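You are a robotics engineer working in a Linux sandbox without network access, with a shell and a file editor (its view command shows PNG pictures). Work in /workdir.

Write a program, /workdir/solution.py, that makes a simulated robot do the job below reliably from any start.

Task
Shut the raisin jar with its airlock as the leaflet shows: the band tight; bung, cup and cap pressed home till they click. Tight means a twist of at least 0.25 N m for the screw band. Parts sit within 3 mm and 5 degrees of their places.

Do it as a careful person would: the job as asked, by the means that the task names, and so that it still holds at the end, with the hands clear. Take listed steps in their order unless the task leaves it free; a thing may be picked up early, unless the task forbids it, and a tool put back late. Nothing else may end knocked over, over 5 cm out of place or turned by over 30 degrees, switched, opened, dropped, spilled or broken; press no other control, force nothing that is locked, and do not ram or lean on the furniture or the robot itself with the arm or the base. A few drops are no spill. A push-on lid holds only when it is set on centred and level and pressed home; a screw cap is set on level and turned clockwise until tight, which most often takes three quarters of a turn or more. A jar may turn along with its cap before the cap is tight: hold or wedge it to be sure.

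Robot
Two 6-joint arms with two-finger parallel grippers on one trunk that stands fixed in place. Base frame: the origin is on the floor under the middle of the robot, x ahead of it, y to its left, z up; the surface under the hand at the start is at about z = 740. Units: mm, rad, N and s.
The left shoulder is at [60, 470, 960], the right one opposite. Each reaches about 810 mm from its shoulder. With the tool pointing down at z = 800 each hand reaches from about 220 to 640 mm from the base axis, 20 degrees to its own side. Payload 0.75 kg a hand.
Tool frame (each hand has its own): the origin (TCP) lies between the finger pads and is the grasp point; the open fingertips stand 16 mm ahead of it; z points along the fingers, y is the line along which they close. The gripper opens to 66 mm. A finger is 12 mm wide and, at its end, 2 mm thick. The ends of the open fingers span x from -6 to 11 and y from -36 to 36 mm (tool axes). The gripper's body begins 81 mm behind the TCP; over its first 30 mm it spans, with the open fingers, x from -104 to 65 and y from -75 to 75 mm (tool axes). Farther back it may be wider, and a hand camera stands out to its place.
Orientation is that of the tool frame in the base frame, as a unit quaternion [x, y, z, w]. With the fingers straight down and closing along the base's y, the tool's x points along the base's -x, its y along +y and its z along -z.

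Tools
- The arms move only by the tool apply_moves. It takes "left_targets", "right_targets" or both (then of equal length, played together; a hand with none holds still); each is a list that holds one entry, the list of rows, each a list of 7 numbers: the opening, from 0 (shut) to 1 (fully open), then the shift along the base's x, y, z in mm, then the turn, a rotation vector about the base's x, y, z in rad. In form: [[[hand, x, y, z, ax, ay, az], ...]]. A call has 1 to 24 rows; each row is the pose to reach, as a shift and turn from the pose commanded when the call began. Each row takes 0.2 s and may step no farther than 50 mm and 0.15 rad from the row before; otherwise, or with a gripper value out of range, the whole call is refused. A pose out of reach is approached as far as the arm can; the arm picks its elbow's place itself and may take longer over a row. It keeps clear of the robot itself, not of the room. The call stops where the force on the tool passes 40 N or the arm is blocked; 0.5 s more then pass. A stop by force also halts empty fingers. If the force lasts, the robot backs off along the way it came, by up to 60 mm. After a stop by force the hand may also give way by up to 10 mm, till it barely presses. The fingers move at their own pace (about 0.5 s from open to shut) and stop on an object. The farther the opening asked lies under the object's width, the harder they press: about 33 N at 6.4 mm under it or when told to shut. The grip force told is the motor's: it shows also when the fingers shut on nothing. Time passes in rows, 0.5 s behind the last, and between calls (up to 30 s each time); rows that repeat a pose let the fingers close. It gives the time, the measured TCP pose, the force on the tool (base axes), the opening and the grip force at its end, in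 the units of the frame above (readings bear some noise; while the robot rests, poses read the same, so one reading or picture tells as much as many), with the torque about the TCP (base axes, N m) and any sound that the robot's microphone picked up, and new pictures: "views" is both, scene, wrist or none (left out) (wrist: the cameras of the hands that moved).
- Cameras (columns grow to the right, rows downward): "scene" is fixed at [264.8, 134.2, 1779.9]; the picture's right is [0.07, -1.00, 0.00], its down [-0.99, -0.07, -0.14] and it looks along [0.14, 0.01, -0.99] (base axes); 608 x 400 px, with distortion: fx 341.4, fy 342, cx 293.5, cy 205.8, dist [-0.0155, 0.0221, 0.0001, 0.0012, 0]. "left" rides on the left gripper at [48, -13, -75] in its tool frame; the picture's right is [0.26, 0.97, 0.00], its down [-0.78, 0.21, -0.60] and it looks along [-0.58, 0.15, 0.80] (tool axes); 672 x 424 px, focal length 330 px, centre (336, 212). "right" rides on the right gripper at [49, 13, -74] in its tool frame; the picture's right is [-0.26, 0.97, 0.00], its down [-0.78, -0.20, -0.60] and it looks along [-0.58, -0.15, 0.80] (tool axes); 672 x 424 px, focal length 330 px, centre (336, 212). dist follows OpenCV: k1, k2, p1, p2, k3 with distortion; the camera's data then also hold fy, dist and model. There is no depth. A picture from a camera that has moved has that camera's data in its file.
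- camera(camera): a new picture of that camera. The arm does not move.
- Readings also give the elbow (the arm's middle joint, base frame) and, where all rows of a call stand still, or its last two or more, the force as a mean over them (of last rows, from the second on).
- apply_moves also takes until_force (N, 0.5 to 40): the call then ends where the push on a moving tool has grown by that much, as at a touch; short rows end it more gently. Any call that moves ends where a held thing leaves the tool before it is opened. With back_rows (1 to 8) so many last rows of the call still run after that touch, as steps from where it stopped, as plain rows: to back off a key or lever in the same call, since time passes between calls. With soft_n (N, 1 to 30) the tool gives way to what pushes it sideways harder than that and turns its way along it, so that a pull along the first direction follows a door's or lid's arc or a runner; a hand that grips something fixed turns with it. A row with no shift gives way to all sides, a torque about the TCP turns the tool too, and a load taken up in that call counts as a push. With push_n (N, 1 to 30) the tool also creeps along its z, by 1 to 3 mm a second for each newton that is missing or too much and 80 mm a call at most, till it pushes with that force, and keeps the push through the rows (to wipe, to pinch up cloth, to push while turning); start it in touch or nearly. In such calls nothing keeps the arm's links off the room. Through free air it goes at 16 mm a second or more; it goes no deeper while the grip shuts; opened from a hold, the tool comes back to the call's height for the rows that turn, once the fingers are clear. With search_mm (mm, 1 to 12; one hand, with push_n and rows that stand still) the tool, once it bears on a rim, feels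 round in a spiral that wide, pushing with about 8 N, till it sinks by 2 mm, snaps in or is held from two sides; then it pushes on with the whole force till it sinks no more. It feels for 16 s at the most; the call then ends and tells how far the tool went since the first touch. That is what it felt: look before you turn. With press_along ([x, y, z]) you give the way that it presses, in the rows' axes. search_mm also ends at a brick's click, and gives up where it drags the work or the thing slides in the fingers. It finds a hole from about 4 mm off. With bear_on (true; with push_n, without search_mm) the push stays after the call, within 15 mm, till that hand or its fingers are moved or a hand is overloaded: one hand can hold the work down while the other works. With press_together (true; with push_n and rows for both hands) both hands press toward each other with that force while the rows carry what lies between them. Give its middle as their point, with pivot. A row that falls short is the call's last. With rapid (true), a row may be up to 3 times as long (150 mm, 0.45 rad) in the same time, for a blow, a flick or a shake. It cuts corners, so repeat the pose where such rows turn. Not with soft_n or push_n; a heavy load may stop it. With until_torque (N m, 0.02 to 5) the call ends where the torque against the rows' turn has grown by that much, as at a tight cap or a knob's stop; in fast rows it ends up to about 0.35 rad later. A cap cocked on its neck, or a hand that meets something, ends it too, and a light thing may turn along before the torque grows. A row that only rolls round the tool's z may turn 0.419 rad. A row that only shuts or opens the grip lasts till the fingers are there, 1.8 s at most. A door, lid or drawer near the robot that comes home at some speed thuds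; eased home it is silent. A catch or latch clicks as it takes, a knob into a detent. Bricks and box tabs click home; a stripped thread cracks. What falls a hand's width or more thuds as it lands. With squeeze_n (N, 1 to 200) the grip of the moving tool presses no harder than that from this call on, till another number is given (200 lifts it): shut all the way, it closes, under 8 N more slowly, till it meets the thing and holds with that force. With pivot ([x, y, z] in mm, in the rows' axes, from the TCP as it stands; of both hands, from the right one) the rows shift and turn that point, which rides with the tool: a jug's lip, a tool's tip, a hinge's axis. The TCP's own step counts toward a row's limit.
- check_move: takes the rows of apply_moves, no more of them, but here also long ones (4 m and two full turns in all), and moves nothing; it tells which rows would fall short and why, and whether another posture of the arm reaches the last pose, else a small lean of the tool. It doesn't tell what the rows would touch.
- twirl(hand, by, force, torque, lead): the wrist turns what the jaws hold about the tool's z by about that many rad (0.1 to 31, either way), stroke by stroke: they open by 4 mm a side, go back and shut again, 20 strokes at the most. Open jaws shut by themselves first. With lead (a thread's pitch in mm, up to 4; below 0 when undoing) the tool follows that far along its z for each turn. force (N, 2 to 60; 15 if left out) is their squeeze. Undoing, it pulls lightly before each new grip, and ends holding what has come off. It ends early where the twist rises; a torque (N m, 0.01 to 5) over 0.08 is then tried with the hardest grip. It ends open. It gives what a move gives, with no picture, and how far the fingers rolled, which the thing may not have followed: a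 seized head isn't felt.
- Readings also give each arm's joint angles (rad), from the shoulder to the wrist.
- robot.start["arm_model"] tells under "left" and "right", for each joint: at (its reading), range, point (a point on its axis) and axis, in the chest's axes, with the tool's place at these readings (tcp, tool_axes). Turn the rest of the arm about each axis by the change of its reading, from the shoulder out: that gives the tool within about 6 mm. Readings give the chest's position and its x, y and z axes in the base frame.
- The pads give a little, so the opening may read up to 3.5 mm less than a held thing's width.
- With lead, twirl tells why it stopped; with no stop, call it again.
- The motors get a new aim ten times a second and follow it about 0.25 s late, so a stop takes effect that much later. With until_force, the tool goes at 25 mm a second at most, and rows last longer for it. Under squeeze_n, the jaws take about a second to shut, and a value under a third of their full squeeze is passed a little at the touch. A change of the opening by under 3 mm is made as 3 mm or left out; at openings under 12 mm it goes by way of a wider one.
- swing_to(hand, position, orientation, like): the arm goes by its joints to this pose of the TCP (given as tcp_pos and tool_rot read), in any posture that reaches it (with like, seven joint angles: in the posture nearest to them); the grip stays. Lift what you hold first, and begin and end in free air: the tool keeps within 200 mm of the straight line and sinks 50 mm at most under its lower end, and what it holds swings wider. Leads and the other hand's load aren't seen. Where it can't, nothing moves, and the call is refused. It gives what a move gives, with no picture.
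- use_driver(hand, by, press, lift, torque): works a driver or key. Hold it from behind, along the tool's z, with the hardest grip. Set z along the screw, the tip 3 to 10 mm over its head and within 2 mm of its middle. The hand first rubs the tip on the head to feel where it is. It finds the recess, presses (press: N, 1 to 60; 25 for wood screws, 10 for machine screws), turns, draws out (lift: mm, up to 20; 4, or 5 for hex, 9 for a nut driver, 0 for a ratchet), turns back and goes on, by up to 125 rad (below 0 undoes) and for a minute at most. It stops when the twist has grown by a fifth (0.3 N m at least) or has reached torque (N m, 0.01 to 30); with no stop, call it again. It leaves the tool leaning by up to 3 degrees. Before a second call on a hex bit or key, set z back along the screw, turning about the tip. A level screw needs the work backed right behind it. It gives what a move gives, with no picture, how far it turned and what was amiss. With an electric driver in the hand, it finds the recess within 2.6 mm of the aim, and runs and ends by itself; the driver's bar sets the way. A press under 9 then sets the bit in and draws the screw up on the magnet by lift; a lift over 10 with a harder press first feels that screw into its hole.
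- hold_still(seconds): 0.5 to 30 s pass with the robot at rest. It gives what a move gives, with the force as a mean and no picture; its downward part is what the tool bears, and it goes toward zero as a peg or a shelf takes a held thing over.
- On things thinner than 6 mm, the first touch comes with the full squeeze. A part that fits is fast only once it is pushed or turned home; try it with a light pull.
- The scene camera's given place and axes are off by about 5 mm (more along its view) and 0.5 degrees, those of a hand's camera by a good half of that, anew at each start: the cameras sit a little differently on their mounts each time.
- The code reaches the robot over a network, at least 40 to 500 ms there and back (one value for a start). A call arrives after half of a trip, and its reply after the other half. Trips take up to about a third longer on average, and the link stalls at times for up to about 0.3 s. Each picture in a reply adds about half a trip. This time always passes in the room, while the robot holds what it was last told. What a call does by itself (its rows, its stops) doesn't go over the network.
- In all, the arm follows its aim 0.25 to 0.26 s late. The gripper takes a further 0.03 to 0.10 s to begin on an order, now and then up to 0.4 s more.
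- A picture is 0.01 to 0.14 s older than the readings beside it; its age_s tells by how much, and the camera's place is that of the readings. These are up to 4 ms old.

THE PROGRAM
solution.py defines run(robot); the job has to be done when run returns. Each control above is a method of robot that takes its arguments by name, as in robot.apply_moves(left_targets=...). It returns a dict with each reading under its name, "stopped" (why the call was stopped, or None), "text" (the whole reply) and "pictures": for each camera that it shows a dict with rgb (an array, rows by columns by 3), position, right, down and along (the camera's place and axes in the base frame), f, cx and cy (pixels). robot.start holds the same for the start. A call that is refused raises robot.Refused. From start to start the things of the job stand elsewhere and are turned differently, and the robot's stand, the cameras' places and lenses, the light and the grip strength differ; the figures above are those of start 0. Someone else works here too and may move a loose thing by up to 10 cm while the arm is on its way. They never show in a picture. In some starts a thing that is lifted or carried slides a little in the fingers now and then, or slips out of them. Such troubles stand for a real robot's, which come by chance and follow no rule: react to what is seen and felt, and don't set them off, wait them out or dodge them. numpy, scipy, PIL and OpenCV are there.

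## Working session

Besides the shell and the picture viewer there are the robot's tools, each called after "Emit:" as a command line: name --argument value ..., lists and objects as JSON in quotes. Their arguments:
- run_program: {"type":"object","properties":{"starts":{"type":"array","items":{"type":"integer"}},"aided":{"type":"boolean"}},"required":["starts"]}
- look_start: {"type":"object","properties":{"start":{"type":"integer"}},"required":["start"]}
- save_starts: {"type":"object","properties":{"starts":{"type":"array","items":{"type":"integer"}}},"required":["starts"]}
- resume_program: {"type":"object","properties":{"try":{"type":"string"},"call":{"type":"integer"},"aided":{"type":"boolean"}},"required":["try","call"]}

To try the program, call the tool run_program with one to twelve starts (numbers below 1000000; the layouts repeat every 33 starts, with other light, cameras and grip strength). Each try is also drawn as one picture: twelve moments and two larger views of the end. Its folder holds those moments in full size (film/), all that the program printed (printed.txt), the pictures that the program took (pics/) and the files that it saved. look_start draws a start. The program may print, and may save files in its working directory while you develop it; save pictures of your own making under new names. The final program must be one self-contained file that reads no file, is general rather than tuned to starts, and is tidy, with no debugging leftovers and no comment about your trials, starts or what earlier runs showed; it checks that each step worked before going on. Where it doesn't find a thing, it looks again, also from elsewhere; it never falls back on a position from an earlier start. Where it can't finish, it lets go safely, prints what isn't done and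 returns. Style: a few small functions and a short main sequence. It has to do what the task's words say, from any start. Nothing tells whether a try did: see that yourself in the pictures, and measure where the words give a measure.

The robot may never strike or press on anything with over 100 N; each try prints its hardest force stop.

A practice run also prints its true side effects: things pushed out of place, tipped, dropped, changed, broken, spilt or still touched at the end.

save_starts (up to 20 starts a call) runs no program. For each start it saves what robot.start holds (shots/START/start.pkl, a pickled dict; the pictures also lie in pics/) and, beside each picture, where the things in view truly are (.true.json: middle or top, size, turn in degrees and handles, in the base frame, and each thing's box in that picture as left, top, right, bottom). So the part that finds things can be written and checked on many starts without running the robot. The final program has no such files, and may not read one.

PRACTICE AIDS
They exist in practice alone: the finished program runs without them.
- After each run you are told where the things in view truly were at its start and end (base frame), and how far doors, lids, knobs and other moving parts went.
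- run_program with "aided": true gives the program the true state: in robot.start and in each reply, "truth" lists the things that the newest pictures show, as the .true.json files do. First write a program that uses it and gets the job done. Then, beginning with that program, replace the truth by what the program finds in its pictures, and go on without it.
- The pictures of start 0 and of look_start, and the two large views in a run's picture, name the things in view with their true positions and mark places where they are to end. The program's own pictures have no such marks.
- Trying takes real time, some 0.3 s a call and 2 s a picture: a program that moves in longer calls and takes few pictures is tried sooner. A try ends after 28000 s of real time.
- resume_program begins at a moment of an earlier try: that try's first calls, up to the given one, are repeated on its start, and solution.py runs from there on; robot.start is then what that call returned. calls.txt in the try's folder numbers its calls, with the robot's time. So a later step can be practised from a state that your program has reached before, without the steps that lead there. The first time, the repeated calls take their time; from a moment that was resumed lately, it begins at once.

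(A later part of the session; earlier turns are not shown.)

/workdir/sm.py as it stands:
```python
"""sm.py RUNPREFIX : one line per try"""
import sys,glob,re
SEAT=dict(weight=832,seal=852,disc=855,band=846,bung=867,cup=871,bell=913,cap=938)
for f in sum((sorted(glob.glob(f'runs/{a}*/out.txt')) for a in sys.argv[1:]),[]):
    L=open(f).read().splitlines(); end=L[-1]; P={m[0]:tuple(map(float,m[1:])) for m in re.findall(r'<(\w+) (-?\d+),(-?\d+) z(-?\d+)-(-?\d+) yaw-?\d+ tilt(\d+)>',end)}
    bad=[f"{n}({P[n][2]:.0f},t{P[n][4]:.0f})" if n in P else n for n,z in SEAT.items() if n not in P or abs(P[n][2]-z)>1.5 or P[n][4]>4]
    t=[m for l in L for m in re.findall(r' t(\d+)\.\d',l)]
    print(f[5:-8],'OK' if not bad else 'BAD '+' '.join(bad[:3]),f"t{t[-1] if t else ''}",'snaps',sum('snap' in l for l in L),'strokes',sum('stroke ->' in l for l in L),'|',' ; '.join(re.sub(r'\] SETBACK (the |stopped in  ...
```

Emit:
run_program --starts '[1021,1054,1087,1005,1006,1007,1010,1011,1012,1013,1014,1015]' --aided true

```text
start 1021: the program ran to its end; ended at 1152 s after 748 calls; force stops 0; side effects: none; picture: runs/047_start1021/film.png
truly, at the start (base frame, mm): raisin jar middle [602.0, 272.0, 799.0], turned 153.0 degrees; stoneware weight middle [542.0, 47.0, 752.0], turned 125.0 degrees; jar seal middle [665.0, 144.0, 745.0], turned -81.0 degrees; lid disc middle [435.0, 190.0, 750.0], turned -55.0 degrees; airlock bell middle [489.0, -122.0, 755.0], turned -60.0 degrees; screw band middle [426.0, -82.0, 750.0], turned -90.0 degrees; bored bung middle [540.0, 125.0, 749.0], turned -136.0 degrees; airlock cup middle [673.0, -64.0, 756.0], turned 135.0 degrees; vent cap middle [430.0, 26.0, 746.0], turned 111.0 degrees; dried starter pack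 middle [385.0, 375.0, 748.0], turned -4.0 degrees; salt pack middle [495.0, 375.0, 748.0], turned 5.0 degrees; brown mailer right inner wall middle [451.0, 479.0, 741.0], turned to -0.0 degrees (shut 90.0, open 0.0); malt tin middle [595.0, 380.0, 748.0], turned -90.0 degrees; brown mailer right wall top middle [451.0, 512.0, 741.0], turned to -0.0 degrees (shut 90.0, open 0.0); airlock block middle [590.0, -70.0, 750.0], turned -90.0 degrees; brown mailer right front ear middle [370.0, 558.0, 741.0], turned to -0.0 degrees (shut 90.0, open 0.0)
truly, at the end (base frame, mm): raisin jar middle [494.0, 284.0, 799.0], turned 82.0 degrees; lid disc middle [494.0, 283.0, 866.0], turned -93.0 degrees; screw band middle [494.0, 284.0, 857.0], turned 33.0 degrees; bored bung middle [494.0, 283.0, 876.0], turned -138.0 degrees; airlock cup middle [494.0, 283.0, 909.0], turned 112.0 degrees; vent cap middle [494.0, 283.0, 944.0], turned 127.0 degrees; brown mailer right front ear middle [370.0, 558.0, 741.0], turned to -0.0 degrees (shut 90.0, open 0.0); brown mailer front wall middle [369.0, 670.0, 741.0], turned to 0.0 degrees (shut 90.0, open 0.0); brown mailer right outer wall middle [451.0, 546.0, 741.0], turned to -0.0 degrees (shut 90.0, open 0.0); brown mailer right wall top middle [451.0, 512.0, 741.0], turned to -0.0 degrees (shut 90.0, open 0.0); brown mailer right inner wall middle [451.0, 479.0, 741.0], turned to -0.0 degrees (shut 90.0, open 0.0); brown mailer middle [451.0, 670.0, 741.0], turned -90.0 degrees; dried starter pack middle [385.0, 375.0, 748.0], turned -4.0 degrees; mill deck middle [540.0, -493.0, 758.0], turned -90.0 degrees; brown mailer right back ear middle [532.0, 558.0, 741.0], turned to 0.0 degrees (shut 90.0, open 0.0); brown mailer left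 front ear middle [370.0, 782.0, 741.0], turned to -0.0 degrees (shut 90.0, open 0.0)
truly, parts that move: brown mailer right inner wall turns from 90 (shut) to 0 (open) degrees: -0 at the start, -0 to -0 on the way, -0 at the end; brown mailer right wall top turns from 90 (shut) to 0 (open) degrees: -0 at the start, -0 to -0 on the way, -0 at the end; brown mailer right front ear turns from 90 (shut) to 0 (open) degrees: -0 at the start, -0 to -0 on the way, -0 at the end; brown mailer front wall turns from 90 (shut) to 0 (open) degrees: 0 at the start, 0 to 0 on the way, 0 at the end; brown mailer right outer wall turns from 90 (shut) to 0 (open) degrees: -0 at the start, -0 to -0 on the way, -0 at the end; brown mailer right back ear turns from 90 (shut) to 0 (open) degrees: 0 at the start, 0 to 0 on the way, 0 at the end; brown mailer right lid wing turns from 90 (shut) to 0 (open) degrees: 0 at the start, 0 to 0 on the way, 0 at the end; brown mailer left front ear turns from 90 (shut) to 0 (open) degrees: -0 at the start, -0 to -0 on the way, -0 at the end
the weight is not where it seemed to be
the fingers met something by the band

start 1054: the program ran to its end; ended at 1218 s after 753 calls; force stops 0; side effects: none; picture: runs/047_start1054/film.png
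truly, at the start (base frame, mm): raisin jar middle [601.0, 272.0, 799.0], turned 153.0 degrees; stoneware weight middle [542.0, 47.0, 752.0], turned 125.0 degrees; jar seal middle [665.0, 144.0, 745.0], turned -81.0 degrees; lid disc middle [435.0, 190.0, 750.0], turned -55.0 degrees; airlock bell middle [489.0, -121.0, 755.0], turned -60.0 degrees; screw band middle [426.0, -82.0, 750.0], turned -90.0 degrees; bored bung middle [540.0, 126.0, 749.0], turned -136.0 degrees; airlock cup middle [673.0, -64.0, 756.0], turned 135.0 degrees; vent cap middle [430.0, 26.0, 746.0], turned 111.0 degrees; airlock block middle [590.0, -70.0, 750.0], turned -90.0 degrees; dried starter pack middle [385.0, 375.0, 748.0], turned -4.0 degrees; salt pack middle [495.0, 375.0, 748.0], turned 5.0 degrees; brown mailer right inner wall middle [451.0, 479.0, 741.0], turned to -0.0 degrees (shut 90.0, open 0.0); brown mailer right wall top middle [451.0, 512.0, 741.0], turned to -0.0 degrees (shut 90.0, open 0.0); malt tin middle [595.0, 380.0, 748.0], turned -90.0 degrees; brown mailer right front ear middle [370.0, 558.0, 741.0], turned to -0.0 degrees (shut 90.0, open 0.0)
truly, at the end (base frame, mm): raisin jar middle [515.0, 299.0, 799.0], turned 75.0 degrees; lid disc middle [515.0, 298.0, 866.0], turned -111.0 degrees; screw band middle [515.0, 299.0, 857.0], turned 87.0 degrees; bored bung middle [515.0, 298.0, 876.0], turned -119.0 degrees; airlock cup middle [515.0, 298.0, 909.0], turned 171.0 degrees; vent cap middle [515.0, 298.0, 944.0], turned 144.0 degrees; mill deck middle [540.0, -492.0, 758.0], turned -90.0 degrees; brown mailer right back ear middle [531.0, 558.0, 741.0], turned to 0.0 degrees (shut 90.0, open 0.0); salt pack middle [495.0, 375.0, 748.0], turned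 5.0 degrees; brown mailer right lid wing middle [613.0, 566.0, 741.0], turned to 0.0 degrees (shut 90.0, open 0.0); brown mailer lid middle [613.0, 670.0, 741.0], turned to -0.0 degrees (shut 90.0, open 0.0); notched side panel middle [664.0, -502.0, 783.0], turned -90.0 degrees
truly, parts that move: brown mailer right inner wall turns from 90 (shut) to 0 (open) degrees: -0 at the start, -0 to -0 on the way, -0 at the end; brown mailer right wall top turns from 90 (shut) to 0 (open) degrees: -0 at the start, -0 to -0 on the way, -0 at the end; brown mailer right front ear turns from 90 (shut) to 0 (open) degrees: -0 at the start, -0 to -0 on the way, -0 at the end; brown mailer front wall turns from 90 (shut) to 0 (open) degrees: 0 at the start, 0 to 0 on the way, 0 at the end; brown mailer right outer wall turns from 90 (shut) to 0 (open) degrees: -0 at the start, -0 to -0 on the way, -0 at the end; brown mailer right back ear turns from 90 (shut) to 0 (open) degrees: 0 at the start, 0 to 0 on the way, 0 at the end; brown mailer right lid wing turns from 90 (shut) to 0 (open) degrees: 0 at the start, 0 to 0 on the way, 0 at the end; brown mailer tuck flap turns from 90 (shut) to 0 (open) degrees: -0 at the start, -0 to -0 on the way, -0 at the end
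the cup is no longer there
the fingers missed the cup
the fingers met something by the cup

start 1087: the program ran to its end; ended at 1054 s after 627 calls; force stops 0; side effects: none; picture: runs/047_start1087/film.png
truly, at the start (base frame, mm): raisin jar middle [602.0, 272.0, 799.0], turned 153.0 degrees; stoneware weight middle [542.0, 47.0, 752.0], turned 125.0 degrees; jar seal middle [665.0, 144.0, 745.0], turned -81.0 degrees; lid disc middle [435.0, 190.0, 750.0], turned -55.0 degrees; airlock bell middle [489.0, -122.0, 755.0], turned -60.0 degrees; screw band middle [426.0, -82.0, 750.0], turned -90.0 degrees; bored bung middle [540.0, 125.0, 749.0], turned -136.0 degrees; airlock cup middle [673.0, -64.0, 756.0], turned 135.0 degrees; vent cap middle [430.0, 26.0, 746.0], turned 111.0 degrees; airlock block middle [590.0, -70.0, 750.0], turned -90.0 degrees; dried starter pack middle [385.0, 375.0, 748.0], turned -4.0 degrees; salt pack middle [495.0, 375.0, 748.0], turned 5.0 degrees
truly, at the end (base frame, mm): raisin jar middle [495.0, 294.0, 799.0], turned 125.0 degrees; lid disc middle [496.0, 294.0, 866.0], turned 13.0 degrees; screw band middle [495.0, 294.0, 857.0], turned 121.0 degrees; bored bung middle [496.0, 294.0, 876.0], turned -98.0 degrees; airlock cup middle [496.0, 294.0, 909.0], turned 76.0 degrees; vent cap middle [496.0, 294.0, 944.0], turned 130.0 degrees; brown mailer right outer wall middle [451.0, 546.0, 741.0], turned to -0.0 degrees (shut 90.0, open 0.0); brown mailer right wall top middle [451.0, 512.0, 741.0], turned to -0.0 degrees (shut 90.0, open 0.0); brown mailer right inner wall middle [451.0, 479.0, 741.0], turned to -0.0 degrees (shut 90.0, open 0.0); dried starter pack middle [385.0, 375.0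, 748.0], turned -4.0 degrees; mill deck middle [540.0, -493.0, 758.0], turned -90.0 degrees; brown mailer right back ear middle [532.0, 558.0, 741.0], turned to 0.0 degrees (shut 90.0, open 0.0); salt pack middle [495.0, 375.0, 748.0], turned 5.0 degrees; brown mailer right lid wing middle [614.0, 566.0, 741.0], turned to 0.0 degrees (shut 90.0, open 0.0); brown mailer lid middle [613.0, 670.0, 741.0], turned to -0.0 degrees (shut 90.0, open 0.0); notched side panel middle [664.0, -502.0, 783.0], turned -90.0 degrees
truly, parts that move: brown mailer right front ear turns from 90 (shut) to 0 (open) degrees: -0 at the start, -0 to -0 on the way, -0 at the end; brown mailer front wall turns from 90 (shut) to 0 (open) degrees: 0 at the start, 0 to 0 on the way, 0 at the end; brown mailer right outer wall turns from 90 (shut) to 0 (open) degrees: -0 at the start, -0 to -0 on the way, -0 at the end; brown mailer right wall top turns from 90 (shut) to 0 (open) degrees: -0 at the start, -0 to -0 on the way, -0 at the end; brown mailer right inner wall turns from 90 (shut) to 0 (open) degrees: -0 at the start, -0 to -0 on the way, -0 at the end; brown mailer right back ear turns from 90 (shut) to 0 (open) degrees: 0 at the start, 0 to 0 on the way, 0 at the end; brown mailer right lid wing turns from 90 (shut) to 0 (open) degrees: 0 at the start, 0 to 0 on the way, 0 at the end; brown mailer lid turns from 90 (shut) to 0 (open) degrees: -0 at the start, -0 to -0 on the way, -0 at the end
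the bung is not where it seemed to be

start 1005: the program ran to its end; ended at 1401 s after 838 calls; force stops 0; side effects: none; picture: runs/047_start1005/film.png
truly, at the start (base frame, mm): raisin jar middle [538.0, -164.0, 799.0], turned 128.0 degrees; stoneware weight middle [438.0, 7.0, 752.0], turned 175.0 degrees; jar seal middle [359.0, -265.0, 745.0], turned 10.0 degrees; lid disc middle [620.0, 53.0, 750.0], turned 23.0 degrees; airlock bell middle [483.0, -75.0, 755.0], turned -98.0 degrees; screw band middle [478.0, -318.0, 750.0], turned 66.0 degrees; bored bung middle [442.0, -145.0, 749.0], turned 69.0 degrees; airlock cup middle [674.0, -59.0, 756.0], turned 85.0 degrees; vent cap middle [364.0, -84.0, 746.0], turned 26.0 degrees; dried starter pack middle [385.0, 175.0, 748.0], turned -4.0 degrees; salt pack middle [495.0, 175.0, 748.0], turned 5.0 degrees; airlock block middle [590.0, -270.0, 750.0], turned -90.0 degrees; brown mailer right inner wall middle [451.0, 279.0, 741.0], turned to -0.0 degrees (shut 90.0, open 0.0); malt tin middle [595.0, 180.0, 748.0], turned -90.0 degrees; brown mailer right wall top middle [451.0, 312.0, 741.0], turned to -0.0 degrees (shut 90.0, open 0.0); brown mailer right front ear middle [370.0, 358.0, 741.0], turned to -0.0 degrees (shut 90.0, open 0.0)
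truly, at the end (base frame, mm): raisin jar middle [424.0, -172.0, 799.0], turned 54.0 degrees; lid disc middle [425.0, -172.0, 866.0], turned -83.0 degrees; screw band middle [424.0, -172.0, 857.0], turned 133.0 degrees; airlock cup middle [425.0, -172.0, 909.0], turned -2.0 degrees; vent cap middle [425.0, -172.0, 944.0], turned 175.0 degrees; brown mailer left front ear middle [370.0, 582.0, 741.0], turned to -0.0 degrees (shut 90.0, open 0.0); brown mailer front wall middle [369.0, 470.0, 741.0], turned to 0.0 degrees (shut 90.0, open 0.0); brown mailer left outer wall middle [451.0, 594.0, 741.0], turned to -0.0 degrees (shut 90.0, open 0.0); brown mailer left wall top middle [451.0, 628.0, 741.0], turned to -0.0 degrees (shut 90.0, open 0.0); brown mailer middle [451.0, 470.0, 741.0], turned -90.0 degrees; brown mailer left inner wall middle [451.0, 661.0, 741.0], turned to -0.0 degrees (shut 90.0, open 0.0); brown mailer right front ear middle [370.0, 358.0, 741.0], turned to -0.0 degrees (shut 90.0, open 0.0); brown mailer left back ear middle [532.0, 582.0, 741.0], turned to 0.0 degrees (shut 90.0, open 0.0); brown mailer back wall middle [533.0, 470.0, 741.0], turned to -0.0 degrees (shut 90.0, open 0.0); mill deck middle [540.0, -693.0, 758.0], turned -90.0 degrees; brown mailer right outer wall middle [451.0, 346.0, 741.0], turned to -0.0 degrees (shut 90.0, open 0.0)
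truly, parts that move: brown mailer right inner wall turns from 90 (shut) to 0 (open) degrees: -0 at the start, -0 to -0 on the way, -0 at the end; brown mailer right wall top turns from 90 (shut) to 0 (open) degrees: -0 at the start, -0 to -0 on the way, -0 at the end; brown mailer right front ear turns from 90 (shut) to 0 (open) degrees: -0 at the start, -0 to -0 on the way, -0 at the end; brown mailer left front ear turns from 90 (shut) to 0 (open) degrees: -0 at the start, -0 to -0 on the way, -0 at the end; brown mailer front wall turns from 90 (shut) to 0 (open) degrees: 0 at the start, 0 to 0 on the way, 0 at the end; brown mailer left outer wall turns from 90 (shut) to 0 (open) degrees: -0 at the start, -0 to -0 on the way, -0 at the end; brown mailer left wall top turns from 90 (shut) to 0 (open) degrees: -0 at the start, -0 to -0 on the way, -0 at the end; brown mailer left inner wall turns from 90 (shut) to 0 (open) degrees: -0 at the start, -0 to -0 on the way, -0 at the end
the cup is not where it seemed to be

start 1006: the program ran to its end; ended at 1152 s after 759 calls; force stops 0; side effects: none; picture: runs/047_start1006/film.png
truly, at the start (base frame, mm): raisin jar middle [505.0, -5.0, 799.0], turned -139.0 degrees; stoneware weight middle [336.0, 86.0, 752.0], turned -34.0 degrees; jar seal middle [244.0, 112.0, 745.0], turned 26.0 degrees; lid disc middle [378.0, 249.0, 750.0], turned 80.0 degrees; airlock bell middle [518.0, -192.0, 755.0], turned -120.0 degrees; screw band middle [389.0, -58.0, 750.0], turned 27.0 degrees; bored bung middle [314.0, -205.0, 749.0], turned 103.0 degrees; airlock cup middle [415.0, 158.0, 756.0], turned 2.0 degrees; vent cap middle [254.0, -7.0, 746.0], turned 118.0 degrees; airlock block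 middle [490.0, -120.0, 750.0], turned -90.0 degrees; dried starter pack middle [285.0, 325.0, 748.0], turned -4.0 degrees; salt pack middle [395.0, 325.0, 748.0], turned 5.0 degrees; malt tin middle [495.0, 330.0, 748.0], turned -90.0 degrees; brown mailer right inner wall middle [351.0, 429.0, 741.0], turned to -0.0 degrees (shut 90.0, open 0.0); leaflet middle [713.0, 43.0, 873.0], turned -92.0 degrees; brown mailer right wall top middle [351.0, 462.0, 741.0], turned to -0.0 degrees (shut 90.0, open 0.0)
truly, at the end (base frame, mm): raisin jar middle [311.0, -64.0, 799.0], turned 166.0 degrees; lid disc middle [311.0, -64.0, 866.0], turned 8.0 degrees; screw band middle [311.0, -64.0, 857.0], turned -132.0 degrees; vent cap middle [311.0, -64.0, 944.0], turned 128.0 degrees; brown mailer right front ear middle [270.0, 508.0, 741.0], turned to -0.0 degrees (shut 90.0, open 0.0); brown mailer right outer wall middle [351.0, 496.0, 741.0], turned to -0.0 degrees (shut 90.0, open 0.0); brown mailer front wall middle [269.0, 620.0, 741.0], turned to 0.0 degrees (shut 90.0, open 0.0); brown mailer middle [351.0, 620.0, 741.0], turned -90.0 degrees; brown mailer right wall top middle [351.0, 462.0, 741.0], turned to -0.0 degrees (shut 90.0, open 0.0); mill deck middle [440.0, -543.0, 758.0], turned -90.0 degrees; brown mailer right inner wall middle [351.0, 429.0, 741.0], turned to -0.0 degrees (shut 90.0, open 0.0); brown mailer right back ear middle [432.0, 508.0, 741.0], turned to 0.0 degrees (shut 90.0, open 0.0); brown mailer back wall middle [433.0, 620.0, 741.0], turned to -0.0 degrees (shut 90.0, open 0.0); brown mailer left front ear middle [270.0, 732.0, 741.0], turned to -0.0 degrees (shut 90.0, open 0.0); brown mailer left outer wall middle [351.0, 744.0,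 741.0], turned to -0.0 degrees (shut 90.0, open 0.0); brown mailer right lid wing middle [514.0, 516.0, 741.0], turned to 0.0 degrees (shut 90.0, open 0.0)
truly, parts that move: brown mailer right inner wall turns from 90 (shut) to 0 (open) degrees: -0 at the start, -0 to -0 on the way, -0 at the end; brown mailer right wall top turns from 90 (shut) to 0 (open) degrees: -0 at the start, -0 to -0 on the way, -0 at the end; brown mailer right front ear turns from 90 (shut) to 0 (open) degrees: -0 at the start, -0 to -0 on the way, -0 at the end; brown mailer right outer wall turns from 90 (shut) to 0 (open) degrees: -0 at the start, -0 to -0 on the way, -0 at the end; brown mailer front wall turns from 90 (shut) to 0 (open) degrees: 0 at the start, 0 to 0 on the way, 0 at the end; brown mailer right back ear turns from 90 (shut) to 0 (open) degrees: 0 at the start, 0 to 0 on the way, 0 at the end; brown mailer back wall turns from 90 (shut) to 0 (open) degrees: -0 at the start, -0 to -0 on the way, -0 at the end; brown mailer right lid wing turns from 90 (shut) to 0 (open) degrees: 0 at the start, 0 to 0 on the way, 0 at the end

start 1007: the program ran to its end; ended at 1162 s after 704 calls; force stops 0; side effects: none; picture: runs/047_start1007/film.png
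truly, at the start (base frame, mm): raisin jar middle [510.0, 123.0, 799.0], turned -22.0 degrees; stoneware weight middle [522.0, -131.0, 752.0], turned -39.0 degrees; jar seal middle [344.0, -152.0, 745.0], turned 86.0 degrees; lid disc middle [450.0, -32.0, 750.0], turned 133.0 degrees; airlock bell middle [457.0, -147.0, 755.0], turned -6.0 degrees; screw band middle [363.0, -72.0, 750.0], turned 91.0 degrees; bored bung middle [356.0, 14.0, 749.0], turned 21.0 degrees; airlock cup middle [338.0, -212.0, 756.0], turned -14.0 degrees; vent cap middle [368.0, 116.0, 746.0], turned 116.0 degrees; dried starter pack middle [285.0, 225.0, 748.0], turned -4.0 degrees; salt pack middle [395.0, 225.0, 748.0], turned 5.0 degrees; brown mailer right inner wall middle [351.0, 329.0, 741.0], turned to -0.0 degrees (shut 90.0, open 0.0); malt tin middle [495.0, 230.0, 748.0], turned -90.0 degrees; brown mailer right wall top middle [351.0, 362.0, 741.0], turned to -0.0 degrees (shut 90.0, open 0.0); brown mailer right outer wall middle [351.0, 396.0, 741.0], turned to -0.0 degrees (shut 90.0, open 0.0); brown mailer right front ear middle [270.0, 408.0, 741.0], turned to -0.0 degrees (shut 90.0, open 0.0)
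truly, at the end (base frame, mm): raisin jar middle [448.0, 168.0, 799.0], turned -132.0 degrees; stoneware weight middle [448.0, 166.0, 844.0], turned -105.0 degrees; lid disc middle [448.0, 167.0, 866.0], turned 20.0 degrees; airlock bell middle [449.0, 169.0, 928.0], turned -10.0 degrees; screw band middle [448.0, 168.0, 857.0], turned 165.0 degrees; bored bung middle [448.0, 167.0, 876.0], turned 46.0 degrees; airlock cup middle [448.0, 167.0, 909.0], turned -128.0 degrees; vent cap middle [448.0, 167.0, 944.0], turned -69.0 degrees; brown mailer front wall middle [269.0, 520.0, 741.0], turned to 0.0 degrees (shut 90.0, open 0.0); brown mailer middle [351.0, 520.0, 741.0], turned -90.0 degrees; brown mailer left front ear middle [270.0, 632.0, 741.0], turned to -0.0 degrees (shut 90.0, open 0.0); brown mailer left outer wall middle [351.0, 644.0, 741.0], turned to -0.0 degrees (shut 90.0, open 0.0); brown mailer left wall top middle [351.0, 678.0, 741.0], turned to -0.0 degrees (shut 90.0, open 0.0); brown mailer back wall middle [433.0, 520.0, 741.0], turned to -0.0 degrees (shut 90.0, open 0.0); brown mailer right front ear middle [270.0, 408.0, 741.0], turned to -0.0 degrees (shut 90.0, open 0.0); brown mailer left back ear middle [432.0, 632.0, 741.0], turned to 0.0 degrees (shut 90.0, open 0.0)
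truly, parts that move: brown mailer right inner wall turns from 90 (shut) to 0 (open) degrees: -0 at the start, -0 to -0 on the way, -0 at the end; brown mailer right wall top turns from 90 (shut) to 0 (open) degrees: -0 at the start, -0 to -0 on the way, -0 at the end; brown mailer right outer wall turns from 90 (shut) to 0 (open) degrees: -0 at the start, -0 to -0 on the way, -0 at the end; brown mailer right front ear turns from 90 (shut) to 0 (open) degrees: -0 at the start, -0 to -0 on the way, -0 at the end; brown mailer front wall turns from 90 (shut) to 0 (open) degrees: 0 at the start, 0 to 0 on the way, 0 at the end; brown mailer left front ear turns from 90 (shut) to 0 (open) degrees: -0 at the start, -0 to -0 on the way, -0 at the end; brown mailer left outer wall turns from 90 (shut) to 0 (open) degrees: -0 at the start, -0 to -0 on the way, -0 at the end; brown mailer left wall top turns from 90 (shut) to 0 (open) degrees: -0 at the start, -0 to -0 on the way, -0 at the end

start 1010: the program ran to its end; ended at 1096 s after 604 calls; force stops 0; side effects: none; picture: runs/047_start1010/film.png
truly, at the start (base frame, mm): raisin jar middle [372.0, 38.0, 799.0], turned -40.0 degrees; stoneware weight middle [345.0, 146.0, 752.0], turned 76.0 degrees; jar seal middle [362.0, -104.0, 745.0], turned 19.0 degrees; lid disc middle [524.0, 90.0, 750.0], turned -152.0 degrees; airlock bell middle [371.0, -189.0, 755.0], turned 156.0 degrees; screw band middle [461.0, -174.0, 750.0], turned -84.0 degrees; bored bung middle [461.0, 212.0, 749.0], turned 3.0 degrees; airlock cup middle [488.0, -73.0, 756.0], turned -1.0 degrees; vent cap middle [304.0, -179.0, 746.0], turned 16.0 degrees; dried starter pack middle [335.0, 275.0, 748.0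], turned -4.0 degrees; salt pack middle [445.0, 275.0, 748.0], turned 5.0 degrees; airlock block middle [540.0, -170.0, 750.0], turned -90.0 degrees; brown mailer right inner wall middle [401.0, 379.0, 741.0], turned to -0.0 degrees (shut 90.0, open 0.0)
truly, at the end (base frame, mm): raisin jar middle [364.0, 50.0, 799.0], turned -137.0 degrees; lid disc middle [364.0, 50.0, 866.0], turned 111.0 degrees; airlock bell middle [365.0, 49.0, 928.0], turned -11.0 degrees; screw band middle [364.0, 50.0, 857.0], turned 114.0 degrees; bored bung middle [364.0, 50.0, 876.0], turned 2.0 degrees; airlock cup middle [364.0, 50.0, 909.0], turned -140.0 degrees; vent cap middle [364.0, 50.0, 944.0], turned -133.0 degrees; brown mailer front wall middle [319.0, 570.0, 741.0], turned to 0.0 degrees (shut 90.0, open 0.0); brown mailer right front ear middle [320.0, 458.0, 741.0], turned to -0.0 degrees (shut 90.0, open 0.0); brown mailer middle [401.0, 570.0, 741.0], turned -90.0 degrees; brown mailer left front ear middle [320.0, 682.0, 741.0], turned to -0.0 degrees (shut 90.0, open 0.0); brown mailer right outer wall middle [401.0, 446.0, 741.0], turned to -0.0 degrees (shut 90.0, open 0.0); brown mailer left outer wall middle [401.0, 694.0, 741.0], turned to -0.0 degrees (shut 90.0, open 0.0); brown mailer right wall top middle [401.0, 412.0, 741.0], turned to -0.0 degrees (shut 90.0, open 0.0); brown mailer back wall middle [483.0, 570.0, 741.0], turned to -0.0 degrees (shut 90.0, open 0.0); brown mailer left wall top middle [401.0, 728.0, 741.0], turned to -0.0 degrees (shut 90.0, open 0.0)
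truly, parts that move: brown mailer right inner wall turns from 90 (shut) to 0 (open) degrees: -0 at the start, -0 to -0 on the way, -0 at the end; brown mailer front wall turns from 90 (shut) to 0 (open) degrees: 0 at the start, 0 to 0 on the way, 0 at the end; brown mailer right front ear turns from 90 (shut) to 0 (open) degrees: -0 at the start, -0 to -0 on the way, -0 at the end; brown mailer left front ear turns from 90 (shut) to 0 (open) degrees: -0 at the start, -0 to -0 on the way, -0 at the end; brown mailer right outer wall turns from 90 (shut) to 0 (open) degrees: -0 at the start, -0 to -0 on the way, -0 at the end; brown mailer left outer wall turns from 90 (shut) to 0 (open) degrees: -0 at the start, -0 to -0 on the way, -0 at the end; brown mailer right wall top turns from 90 (shut) to 0 (open) degrees: -0 at the start, -0 to -0 on the way, -0 at the end; brown mailer back wall turns from 90 (shut) to 0 (open) degrees: -0 at the start, -0 to -0 on the way, -0 at the end

start 1011: the program ran to its end; ended at 1010 s after 591 calls; force stops 0; side effects: none; picture: runs/047_start1011/film.png
truly, at the start (base frame, mm): raisin jar middle [494.0, -156.0, 799.0], turned -48.0 degrees; stoneware weight middle [396.0, -215.0, 752.0], turned -106.0 degrees; jar seal middle [249.0, -111.0, 745.0], turned 75.0 degrees; lid disc middle [530.0, 79.0, 750.0], turned -115.0 degrees; airlock bell middle [445.0, -42.0, 755.0], turned 88.0 degrees; screw band middle [334.0, -74.0, 750.0], turned -95.0 degrees; bored bung middle [324.0, -4.0, 749.0], turned -89.0 degrees; airlock cup middle [327.0, -260.0, 756.0], turned -109.0 degrees; vent cap middle [254.0, -205.0, 746.0], turned -64.0 degrees; dried starter pack middle [285.0, 175.0, 748.0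], turned -4.0 degrees; salt pack middle [395.0, 175.0, 748.0], turned 5.0 degrees; airlock block middle [490.0, -270.0, 750.0], turned -90.0 degrees; brown mailer right inner wall middle [351.0, 279.0, 741.0], turned to -0.0 degrees (shut 90.0, open 0.0); malt tin middle [495.0, 180.0, 748.0], turned -90.0 degrees; brown mailer right wall top middle [351.0, 312.0, 741.0], turned to -0.0 degrees (shut 90.0, open 0.0); brown mailer right outer wall middle [351.0, 346.0, 741.0], turned to -0.0 degrees (shut 90.0, open 0.0)
truly, at the end (base frame, mm): raisin jar middle [481.0, -181.0, 799.0], turned -157.0 degrees; lid disc middle [480.0, -182.0, 866.0], turned 75.0 degrees; screw band middle [481.0, -181.0, 857.0], turned -44.0 degrees; bored bung middle [480.0, -182.0, 876.0], turned -115.0 degrees; airlock cup middle [480.0, -182.0, 909.0], turned -135.0 degrees; vent cap middle [480.0, -182.0, 944.0], turned -169.0 degrees; brown mailer left front ear middle [270.0, 582.0, 741.0], turned to -0.0 degrees (shut 90.0, open 0.0); brown mailer left outer wall middle [351.0, 594.0, 741.0], turned to -0.0 degrees (shut 90.0, open 0.0); brown mailer left wall top middle [351.0, 628.0, 741.0], turned to -0.0 degrees (shut 90.0, open 0.0); brown mailer front wall middle [269.0, 470.0, 741.0], turned to 0.0 degrees (shut 90.0, open 0.0); brown mailer middle [351.0, 470.0, 741.0], turned -90.0 degrees; brown mailer left inner wall middle [351.0, 661.0, 741.0], turned to -0.0 degrees (shut 90.0, open 0.0); brown mailer left back ear middle [432.0, 582.0, 741.0], turned to 0.0 degrees (shut 90.0, open 0.0); brown mailer back wall middle [433.0, 470.0, 741.0], turned to -0.0 degrees (shut 90.0, open 0.0); mill deck middle [440.0, -693.0, 758.0], turned -90.0 degrees; brown mailer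 right front ear middle [270.0, 358.0, 741.0], turned to -0.0 degrees (shut 90.0, open 0.0)
truly, parts that move: brown mailer right inner wall turns from 90 (shut) to 0 (open) degrees: -0 at the start, -0 to -0 on the way, -0 at the end; brown mailer right wall top turns from 90 (shut) to 0 (open) degrees: -0 at the start, -0 to -0 on the way, -0 at the end; brown mailer right outer wall turns from 90 (shut) to 0 (open) degrees: -0 at the start, -0 to -0 on the way, -0 at the end; brown mailer left outer wall turns from 90 (shut) to 0 (open) degrees: -0 at the start, -0 to -0 on the way, -0 at the end; brown mailer left wall top turns from 90 (shut) to 0 (open) degrees: -0 at the start, -0 to -0 on the way, -0 at the end; brown mailer front wall turns from 90 (shut) to 0 (open) degrees: 0 at the start, 0 to 0 on the way, 0 at the end; brown mailer left inner wall turns from 90 (shut) to 0 (open) degrees: -0 at the start, -0 to -0 on the way, -0 at the end; brown mailer left back ear turns from 90 (shut) to 0 (open) degrees: 0 at the start, 0 to 0 on the way, 0 at the end
the band is not where it seemed to be

start 1012: the program ran to its end; ended at 1064 s after 637 calls; force stops 0; side effects: none; picture: runs/047_start1012/film.png
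truly, at the start (base frame, mm): raisin jar middle [558.0, -95.0, 799.0], turned -110.0 degrees; stoneware weight middle [590.0, 103.0, 752.0], turned -163.0 degrees; jar seal middle [402.0, -102.0, 745.0], turned -6.0 degrees; lid disc middle [500.0, -252.0, 750.0], turned 67.0 degrees; airlock bell middle [395.0, 77.0, 755.0], turned 94.0 degrees; screw band middle [350.0, -248.0, 750.0], turned 151.0 degrees; bored bung middle [571.0, 23.0, 749.0], turned 132.0 degrees; airlock cup middle [381.0, 23.0, 756.0], turned -161.0 degrees; vent cap middle [593.0, -334.0, 746.0], turned 86.0 degrees; airlock block middle [590.0, -270.0, 750.0], turned -90.0 degrees; dried starter pack middle [385.0, 175.0, 748.0], turned -4.0 degrees; salt pack middle [495.0, 175.0, 748.0], turned 5.0 degrees; brown mailer right inner wall middle [451.0, 279.0, 741.0], turned to -0.0 degrees (shut 90.0, open 0.0); brown mailer right wall top middle [451.0, 312.0, 741.0], turned to -0.0 degrees (shut 90.0, open 0.0)
truly, at the end (base frame, mm): raisin jar middle [340.0, -103.0, 799.0], turned 173.0 degrees; lid disc middle [340.0, -103.0, 866.0], turned 16.0 degrees; screw band middle [340.0, -103.0, 857.0], turned -115.0 degrees; bored bung middle [340.0, -103.0, 876.0], turned 122.0 degrees; airlock cup middle [340.0, -103.0, 909.0], turned 142.0 degrees; vent cap middle [340.0, -103.0, 944.0], turned 55.0 degrees; brown mailer left front ear middle [370.0, 582.0, 741.0], turned to -0.0 degrees (shut 90.0, open 0.0); brown mailer front wall middle [369.0, 470.0, 741.0], turned to 0.0 degrees (shut 90.0, open 0.0); brown mailer left outer wall middle [451.0, 594.0, 741.0], turned to -0.0 degrees (shut 90.0, open 0.0); brown mailer left wall top middle [451.0, 628.0, 741.0], turned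 to -0.0 degrees (shut 90.0, open 0.0); brown mailer middle [451.0, 470.0, 741.0], turned -90.0 degrees; brown mailer left inner wall middle [451.0, 661.0, 741.0], turned to -0.0 degrees (shut 90.0, open 0.0); brown mailer right front ear middle [370.0, 358.0, 741.0], turned to -0.0 degrees (shut 90.0, open 0.0); brown mailer left back ear middle [532.0, 582.0, 741.0], turned to 0.0 degrees (shut 90.0, open 0.0); brown mailer back wall middle [533.0, 470.0, 741.0], turned to -0.0 degrees (shut 90.0, open 0.0); brown mailer right outer wall middle [451.0, 346.0, 741.0], turned to -0.0 degrees (shut 90.0, open 0.0)
truly, parts that move: brown mailer right inner wall turns from 90 (shut) to 0 (open) degrees: -0 at the start, -0 to -0 on the way, -0 at the end; brown mailer right wall top turns from 90 (shut) to 0 (open) degrees: -0 at the start, -0 to -0 on the way, -0 at the end; brown mailer left front ear turns from 90 (shut) to 0 (open) degrees: -0 at the start, -0 to -0 on the way, -0 at the end; brown mailer front wall turns from 90 (shut) to 0 (open) degrees: 0 at the start, 0 to 0 on the way, 0 at the end; brown mailer left outer wall turns from 90 (shut) to 0 (open) degrees: -0 at the start, -0 to -0 on the way, -0 at the end; brown mailer left wall top turns from 90 (shut) to 0 (open) degrees: -0 at the start, -0 to -0 on the way, -0 at the end; brown mailer left inner wall turns from 90 (shut) to 0 (open) degrees: -0 at the start, -0 to -0 on the way, -0 at the end; brown mailer left back ear turns from 90 (shut) to 0 (open) degrees: 0 at the start, 0 to 0 on the way, 0 at the end

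start 1013: the program ran to its end; ended at 1140 s after 679 calls; force stops 0; side effects: none; picture: runs/047_start1013/film.png
truly, at the start (base frame, mm): raisin jar middle [553.0, -89.0, 799.0], turned -106.0 degrees; stoneware weight middle [378.0, -226.0, 752.0], turned 15.0 degrees; jar seal middle [506.0, 38.0, 745.0], turned -67.0 degrees; lid disc middle [593.0, 25.0, 750.0], turned 174.0 degrees; airlock bell middle [446.0, -227.0, 755.0], turned 57.0 degrees; screw band middle [454.0, -329.0, 750.0], turned 88.0 degrees; bored bung middle [353.0, -10.0, 749.0], turned -28.0 degrees; airlock cup middle [601.0, -225.0, 756.0], turned 50.0 degrees; vent cap middle [377.0, -313.0, 746.0], turned 167.0 degrees; dried starter pack middle [385.0, 175.0, 748.0], turned -4.0 degrees; salt pack middle [495.0, 175.0, 748.0], turned 5.0 degrees; brown mailer right inner wall middle [451.0, 279.0, 741.0], turned to -0.0 degrees (shut 90.0, open 0.0); malt tin middle [595.0, 180.0, 748.0], turned -90.0 degrees; brown mailer right wall top middle [451.0, 312.0, 741.0], turned to -0.0 degrees (shut 90.0, open 0.0); brown mailer right front ear middle [370.0, 358.0, 741.0], turned to -0.0 degrees (shut 90.0, open 0.0); brown mailer right outer wall middle [451.0, 346.0, 741.0], turned to -0.0 degrees (shut 90.0, open 0.0)
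truly, at the end (base frame, mm): raisin jar middle [401.0, -170.0, 799.0], turned -141.0 degrees; stoneware weight middle [402.0, -170.0, 844.0], turned -18.0 degrees; jar seal middle [401.0, -170.0, 857.0], turned -83.0 degrees; lid disc middle [401.0, -170.0, 866.0], turned 64.0 degrees; airlock bell middle [400.0, -172.0, 928.0], turned -137.0 degrees; screw band middle [401.0, -170.0, 857.0], turned -118.0 degrees; airlock cup middle [401.0, -170.0, 909.0], turned -75.0 degrees; vent cap middle [401.0, -170.0, 944.0], turned -73.0 degrees; brown mailer left front ear middle [370.0, 582.0, 741.0], turned to -0.0 degrees (shut 90.0, open 0.0); brown mailer front wall middle [369.0, 470.0, 741.0], turned to 0.0 degrees (shut 90.0, open 0.0); brown mailer left outer wall middle [451.0, 594.0, 741.0], turned to -0.0 degrees (shut 90.0, open 0.0); brown mailer left wall top middle [451.0, 628.0, 741.0], turned to -0.0 degrees (shut 90.0, open 0.0); brown mailer middle [451.0, 470.0, 741.0], turned -90.0 degrees; brown mailer left inner wall middle [451.0, 661.0, 741.0], turned to -0.0 degrees (shut 90.0, open 0.0); brown mailer right front ear middle [370.0, 358.0, 741.0], turned to -0.0 degrees (shut 90.0, open 0.0); brown mailer left back ear middle [532.0, 582.0, 741.0], turned to 0.0 degrees (shut 90.0, open 0.0)
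truly, parts that move: brown mailer right inner wall turns from 90 (shut) to 0 (open) degrees: -0 at the start, -0 to -0 on the way, -0 at the end; brown mailer right wall top turns from 90 (shut) to 0 (open) degrees: -0 at the start, -0 to -0 on the way, -0 at the end; brown mailer right front ear turns from 90 (shut) to 0 (open) degrees: -0 at the start, -0 to -0 on the way, -0 at the end; brown mailer right outer wall turns from 90 (shut) to 0 (open) degrees: -0 at the start, -0 to -0 on the way, -0 at the end; brown mailer left front ear turns from 90 (shut) to 0 (open) degrees: -0 at the start, -0 to -0 on the way, -0 at the end; brown mailer front wall turns from 90 (shut) to 0 (open) degrees: 0 at the start, 0 to 0 on the way, 0 at the end; brown mailer left outer wall turns from 90 (shut) to 0 (open) degrees: -0 at the start, -0 to -0 on the way, -0 at the end; brown mailer left wall top turns from 90 (shut) to 0 (open) degrees: -0 at the start, -0 to -0 on the way, -0 at the end

start 1014: the program ran to its end; ended at 1009 s after 609 calls; force stops 0; side effects: none; picture: runs/047_start1014/film.png
truly, at the start (base frame, mm): raisin jar middle [515.0, 8.0, 799.0], turned 113.0 degrees; stoneware weight middle [386.0, 174.0, 752.0], turned -55.0 degrees; jar seal middle [291.0, 80.0, 745.0], turned -88.0 degrees; lid disc middle [631.0, 151.0, 750.0], turned 124.0 degrees; airlock bell middle [390.0, 13.0, 755.0], turned -20.0 degrees; screw band middle [287.0, -30.0, 750.0], turned 140.0 degrees; bored bung middle [364.0, 61.0, 749.0], turned -97.0 degrees; airlock cup middle [429.0, -103.0, 756.0], turned 155.0 degrees; vent cap middle [278.0, -193.0, 746.0], turned -99.0 degrees; dried starter pack middle [335.0, 275.0, 748.0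], turned -4.0 degrees; salt pack middle [445.0, 275.0, 748.0], turned 5.0 degrees; malt tin middle [545.0, 280.0, 748.0], turned -90.0 degrees; brown mailer right inner wall middle [401.0, 379.0, 741.0], turned to -0.0 degrees (shut 90.0, open 0.0); airlock block middle [540.0, -170.0, 750.0], turned -90.0 degrees; brown mailer right wall top middle [401.0, 412.0, 741.0], turned to -0.0 degrees (shut 90.0, open 0.0); brown mailer right outer wall middle [401.0, 446.0, 741.0], turned to -0.0 degrees (shut 90.0, open 0.0)
truly, at the end (base frame, mm): raisin jar middle [466.0, 167.0, 799.0], turned 80.0 degrees; lid disc middle [466.0, 167.0, 866.0], turned 107.0 degrees; screw band middle [466.0, 167.0, 857.0], turned -82.0 degrees; bored bung middle [466.0, 167.0, 876.0], turned -64.0 degrees; airlock cup middle [466.0, 167.0, 909.0], turned -129.0 degrees; vent cap middle [466.0, 167.0, 944.0], turned -20.0 degrees; brown mailer front wall middle [319.0, 570.0, 741.0], turned to 0.0 degrees (shut 90.0, open 0.0); brown mailer right front ear middle [320.0, 458.0, 741.0], turned to -0.0 degrees (shut 90.0, open 0.0); brown mailer middle [401.0, 570.0, 741.0], turned -90.0 degrees; brown mailer left front ear middle [320.0, 682.0, 741.0], turned to -0.0 degrees (shut 90.0, open 0.0); brown mailer right outer wall middle [401.0, 446.0, 741.0], turned to -0.0 degrees (shut 90.0, open 0.0); mill deck middle [490.0, -593.0, 758.0], turned -90.0 degrees; brown mailer left outer wall middle [401.0, 694.0, 741.0], turned to -0.0 degrees (shut 90.0, open 0.0); brown mailer right wall top middle [401.0, 412.0, 741.0], turned to -0.0 degrees (shut 90.0, open 0.0); brown mailer back wall middle [483.0, 570.0, 741.0], turned to -0.0 degrees (shut 90.0, open 0.0); brown mailer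 left wall top middle [401.0, 728.0, 741.0], turned to -0.0 degrees (shut 90.0, open 0.0)
truly, parts that move: brown mailer right inner wall turns from 90 (shut) to 0 (open) degrees: -0 at the start, -0 to -0 on the way, -0 at the end; brown mailer right wall top turns from 90 (shut) to 0 (open) degrees: -0 at the start, -0 to -0 on the way, -0 at the end; brown mailer right outer wall turns from 90 (shut) to 0 (open) degrees: -0 at the start, -0 to -0 on the way, -0 at the end; brown mailer front wall turns from 90 (shut) to 0 (open) degrees: 0 at the start, 0 to 0 on the way, 0 at the end; brown mailer right front ear turns from 90 (shut) to 0 (open) degrees: -0 at the start, -0 to -0 on the way, -0 at the end; brown mailer left front ear turns from 90 (shut) to 0 (open) degrees: -0 at the start, -0 to -0 on the way, -0 at the end; brown mailer left outer wall turns from 90 (shut) to 0 (open) degrees: -0 at the start, -0 to -0 on the way, -0 at the end; brown mailer right back ear turns from 90 (shut) to 0 (open) degrees: 0 at the start, 0 to 0 on the way, 0 at the end

start 1015: the program ran to its end; ended at 1128 s after 685 calls; force stops 0; side effects: none; picture: runs/047_start1015/film.png
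truly, at the start (base frame, mm): raisin jar middle [431.0, -39.0, 799.0], turned -12.0 degrees; stoneware weight middle [561.0, 138.0, 752.0], turned 21.0 degrees; jar seal middle [399.0, -195.0, 745.0], turned 76.0 degrees; lid disc middle [335.0, 63.0, 750.0], turned -72.0 degrees; airlock bell middle [407.0, -117.0, 755.0], turned -49.0 degrees; screw band middle [544.0, 29.0, 750.0], turned 169.0 degrees; bored bung middle [412.0, 91.0, 749.0], turned -126.0 degrees; airlock cup middle [568.0, -52.0, 756.0], turned -178.0 degrees; vent cap middle [324.0, -168.0, 746.0], turned 25.0 degrees; dried starter pack middle [335.0, 275.0, 748.0], turned -4.0 degrees; airlock block middle [540.0, -170.0, 750.0], turned -90.0 degrees; salt pack middle [445.0, 275.0, 748.0], turned 5.0 degrees
truly, at the end (base frame, mm): raisin jar middle [313.0, -73.0, 799.0], turned -58.0 degrees; lid disc middle [313.0, -73.0, 866.0], turned -128.0 degrees; screw band middle [313.0, -73.0, 857.0], turned -58.0 degrees; bored bung middle [313.0, -73.0, 876.0], turned -131.0 degrees; airlock cup middle [313.0, -73.0, 909.0], turned -86.0 degrees; vent cap middle [313.0, -73.0, 944.0], turned 97.0 degrees; brown mailer front wall middle [319.0, 570.0, 741.0], turned to 0.0 degrees (shut 90.0, open 0.0); brown mailer right front ear middle [320.0, 458.0, 741.0], turned to -0.0 degrees (shut 90.0, open 0.0); brown mailer middle [401.0, 570.0, 741.0], turned -90.0 degrees; brown mailer left front ear middle [320.0, 683.0, 741.0], turned to -0.0 degrees (shut 90.0, open 0.0); brown mailer right outer wall middle [401.0, 446.0, 741.0], turned to -0.0 degrees (shut 90.0, open 0.0); brown mailer right wall top middle [401.0, 412.0, 741.0], turned to -0.0 degrees (shut 90.0, open 0.0); brown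 mailer left outer wall middle [401.0, 694.0, 741.0], turned to -0.0 degrees (shut 90.0, open 0.0); mill deck middle [490.0, -592.0, 758.0], turned -90.0 degrees; brown mailer back wall middle [483.0, 570.0, 741.0], turned to -0.0 degrees (shut 90.0, open 0.0); brown mailer right inner wall middle [401.0, 379.0, 741.0], turned to -0.0 degrees (shut 90.0, open 0.0)
truly, parts that move: brown mailer front wall turns from 90 (shut) to 0 (open) degrees: 0 at the start, 0 to 0 on the way, 0 at the end; brown mailer right front ear turns from 90 (shut) to 0 (open) degrees: -0 at the start, -0 to -0 on the way, -0 at the end; brown mailer left front ear turns from 90 (shut) to 0 (open) degrees: -0 at the start, -0 to -0 on the way, -0 at the end; brown mailer right outer wall turns from 90 (shut) to 0 (open) degrees: -0 at the start, -0 to -0 on the way, -0 at the end; brown mailer right wall top turns from 90 (shut) to 0 (open) degrees: -0 at the start, -0 to -0 on the way, -0 at the end; brown mailer left outer wall turns from 90 (shut) to 0 (open) degrees: -0 at the start, -0 to -0 on the way, -0 at the end; brown mailer right inner wall turns from 90 (shut) to 0 (open) degrees: -0 at the start, -0 to -0 on the way, -0 at the end; brown mailer right back ear turns from 90 (shut) to 0 (open) degrees: 0 at the start, 0 to 0 on the way, 0 at the end
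the cap is no longer there
```

```bash
cd /workdir && cp -r src old/src_047 && ls && python3 sm.py 047 2>&1 | tail -80
```

```text
__pycache__
ba.py
ba2.py
ba3.py
be.py
build.sh
c1.py
c2.py
c3.py
c4.py
c5.py
c6.py
dry.py
dry.sh
ed.py
ev.py
ex1.py
ex2.py
ex3.py
ex4.py
ex5.py
fing.py
fing2.py
harness.py
kin.py
lay.py
lg.sh
lib.py
lib0.py
off.py
old
pic.py
pics
raw.py
refit.py
refits.py
replay.py
rg.sh
runs
sheet.py
shots
show.py
sm.py
solution.py
src
st.sh
start0
sv.py
t1.py
t10.py
t12.py
t13.py
t14.py
t15.py
t16.py
t2.py
t3.py
t4.py
t5.py
t6.py
t7.py
t8.py
t9.py
tmp
tp.py
vis.py
047_start1005 OK t1393 snaps 3 strokes 7 | 664 cup is not where it seemed to be
047_start1006 OK t1143 snaps 4 strokes 6 | 
047_start1007 OK t1155 snaps 3 strokes 7 | 
047_start1010 OK t1087 snaps 3 strokes 6 | 
047_start1011 OK t1002 snaps 4 strokes 6 | 203 band is not where it seemed to be
047_start1012 OK t1056 snaps 4 strokes 6 | 
047_start1013 OK t1133 snaps 3 strokes 4 | 
047_start1014 OK t1001 snaps 3 strokes 4 | 
047_start1015 OK t1118 snaps 3 strokes 4 | 658 cap is no longer there
047_start1021 OK t1146 snaps 3 strokes 6 | 37 weight is not where it seemed to be ; 236 fingers met something by the band
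047_start1054 OK t1211 snaps 3 strokes 5 | 468 cup is no longer there ; 499 fingers missed the cup ; 517 fingers met something by the cup
047_start1087 OK t1047 snaps 3 strokes 3 | 329 bung is not where it seemed to be
```

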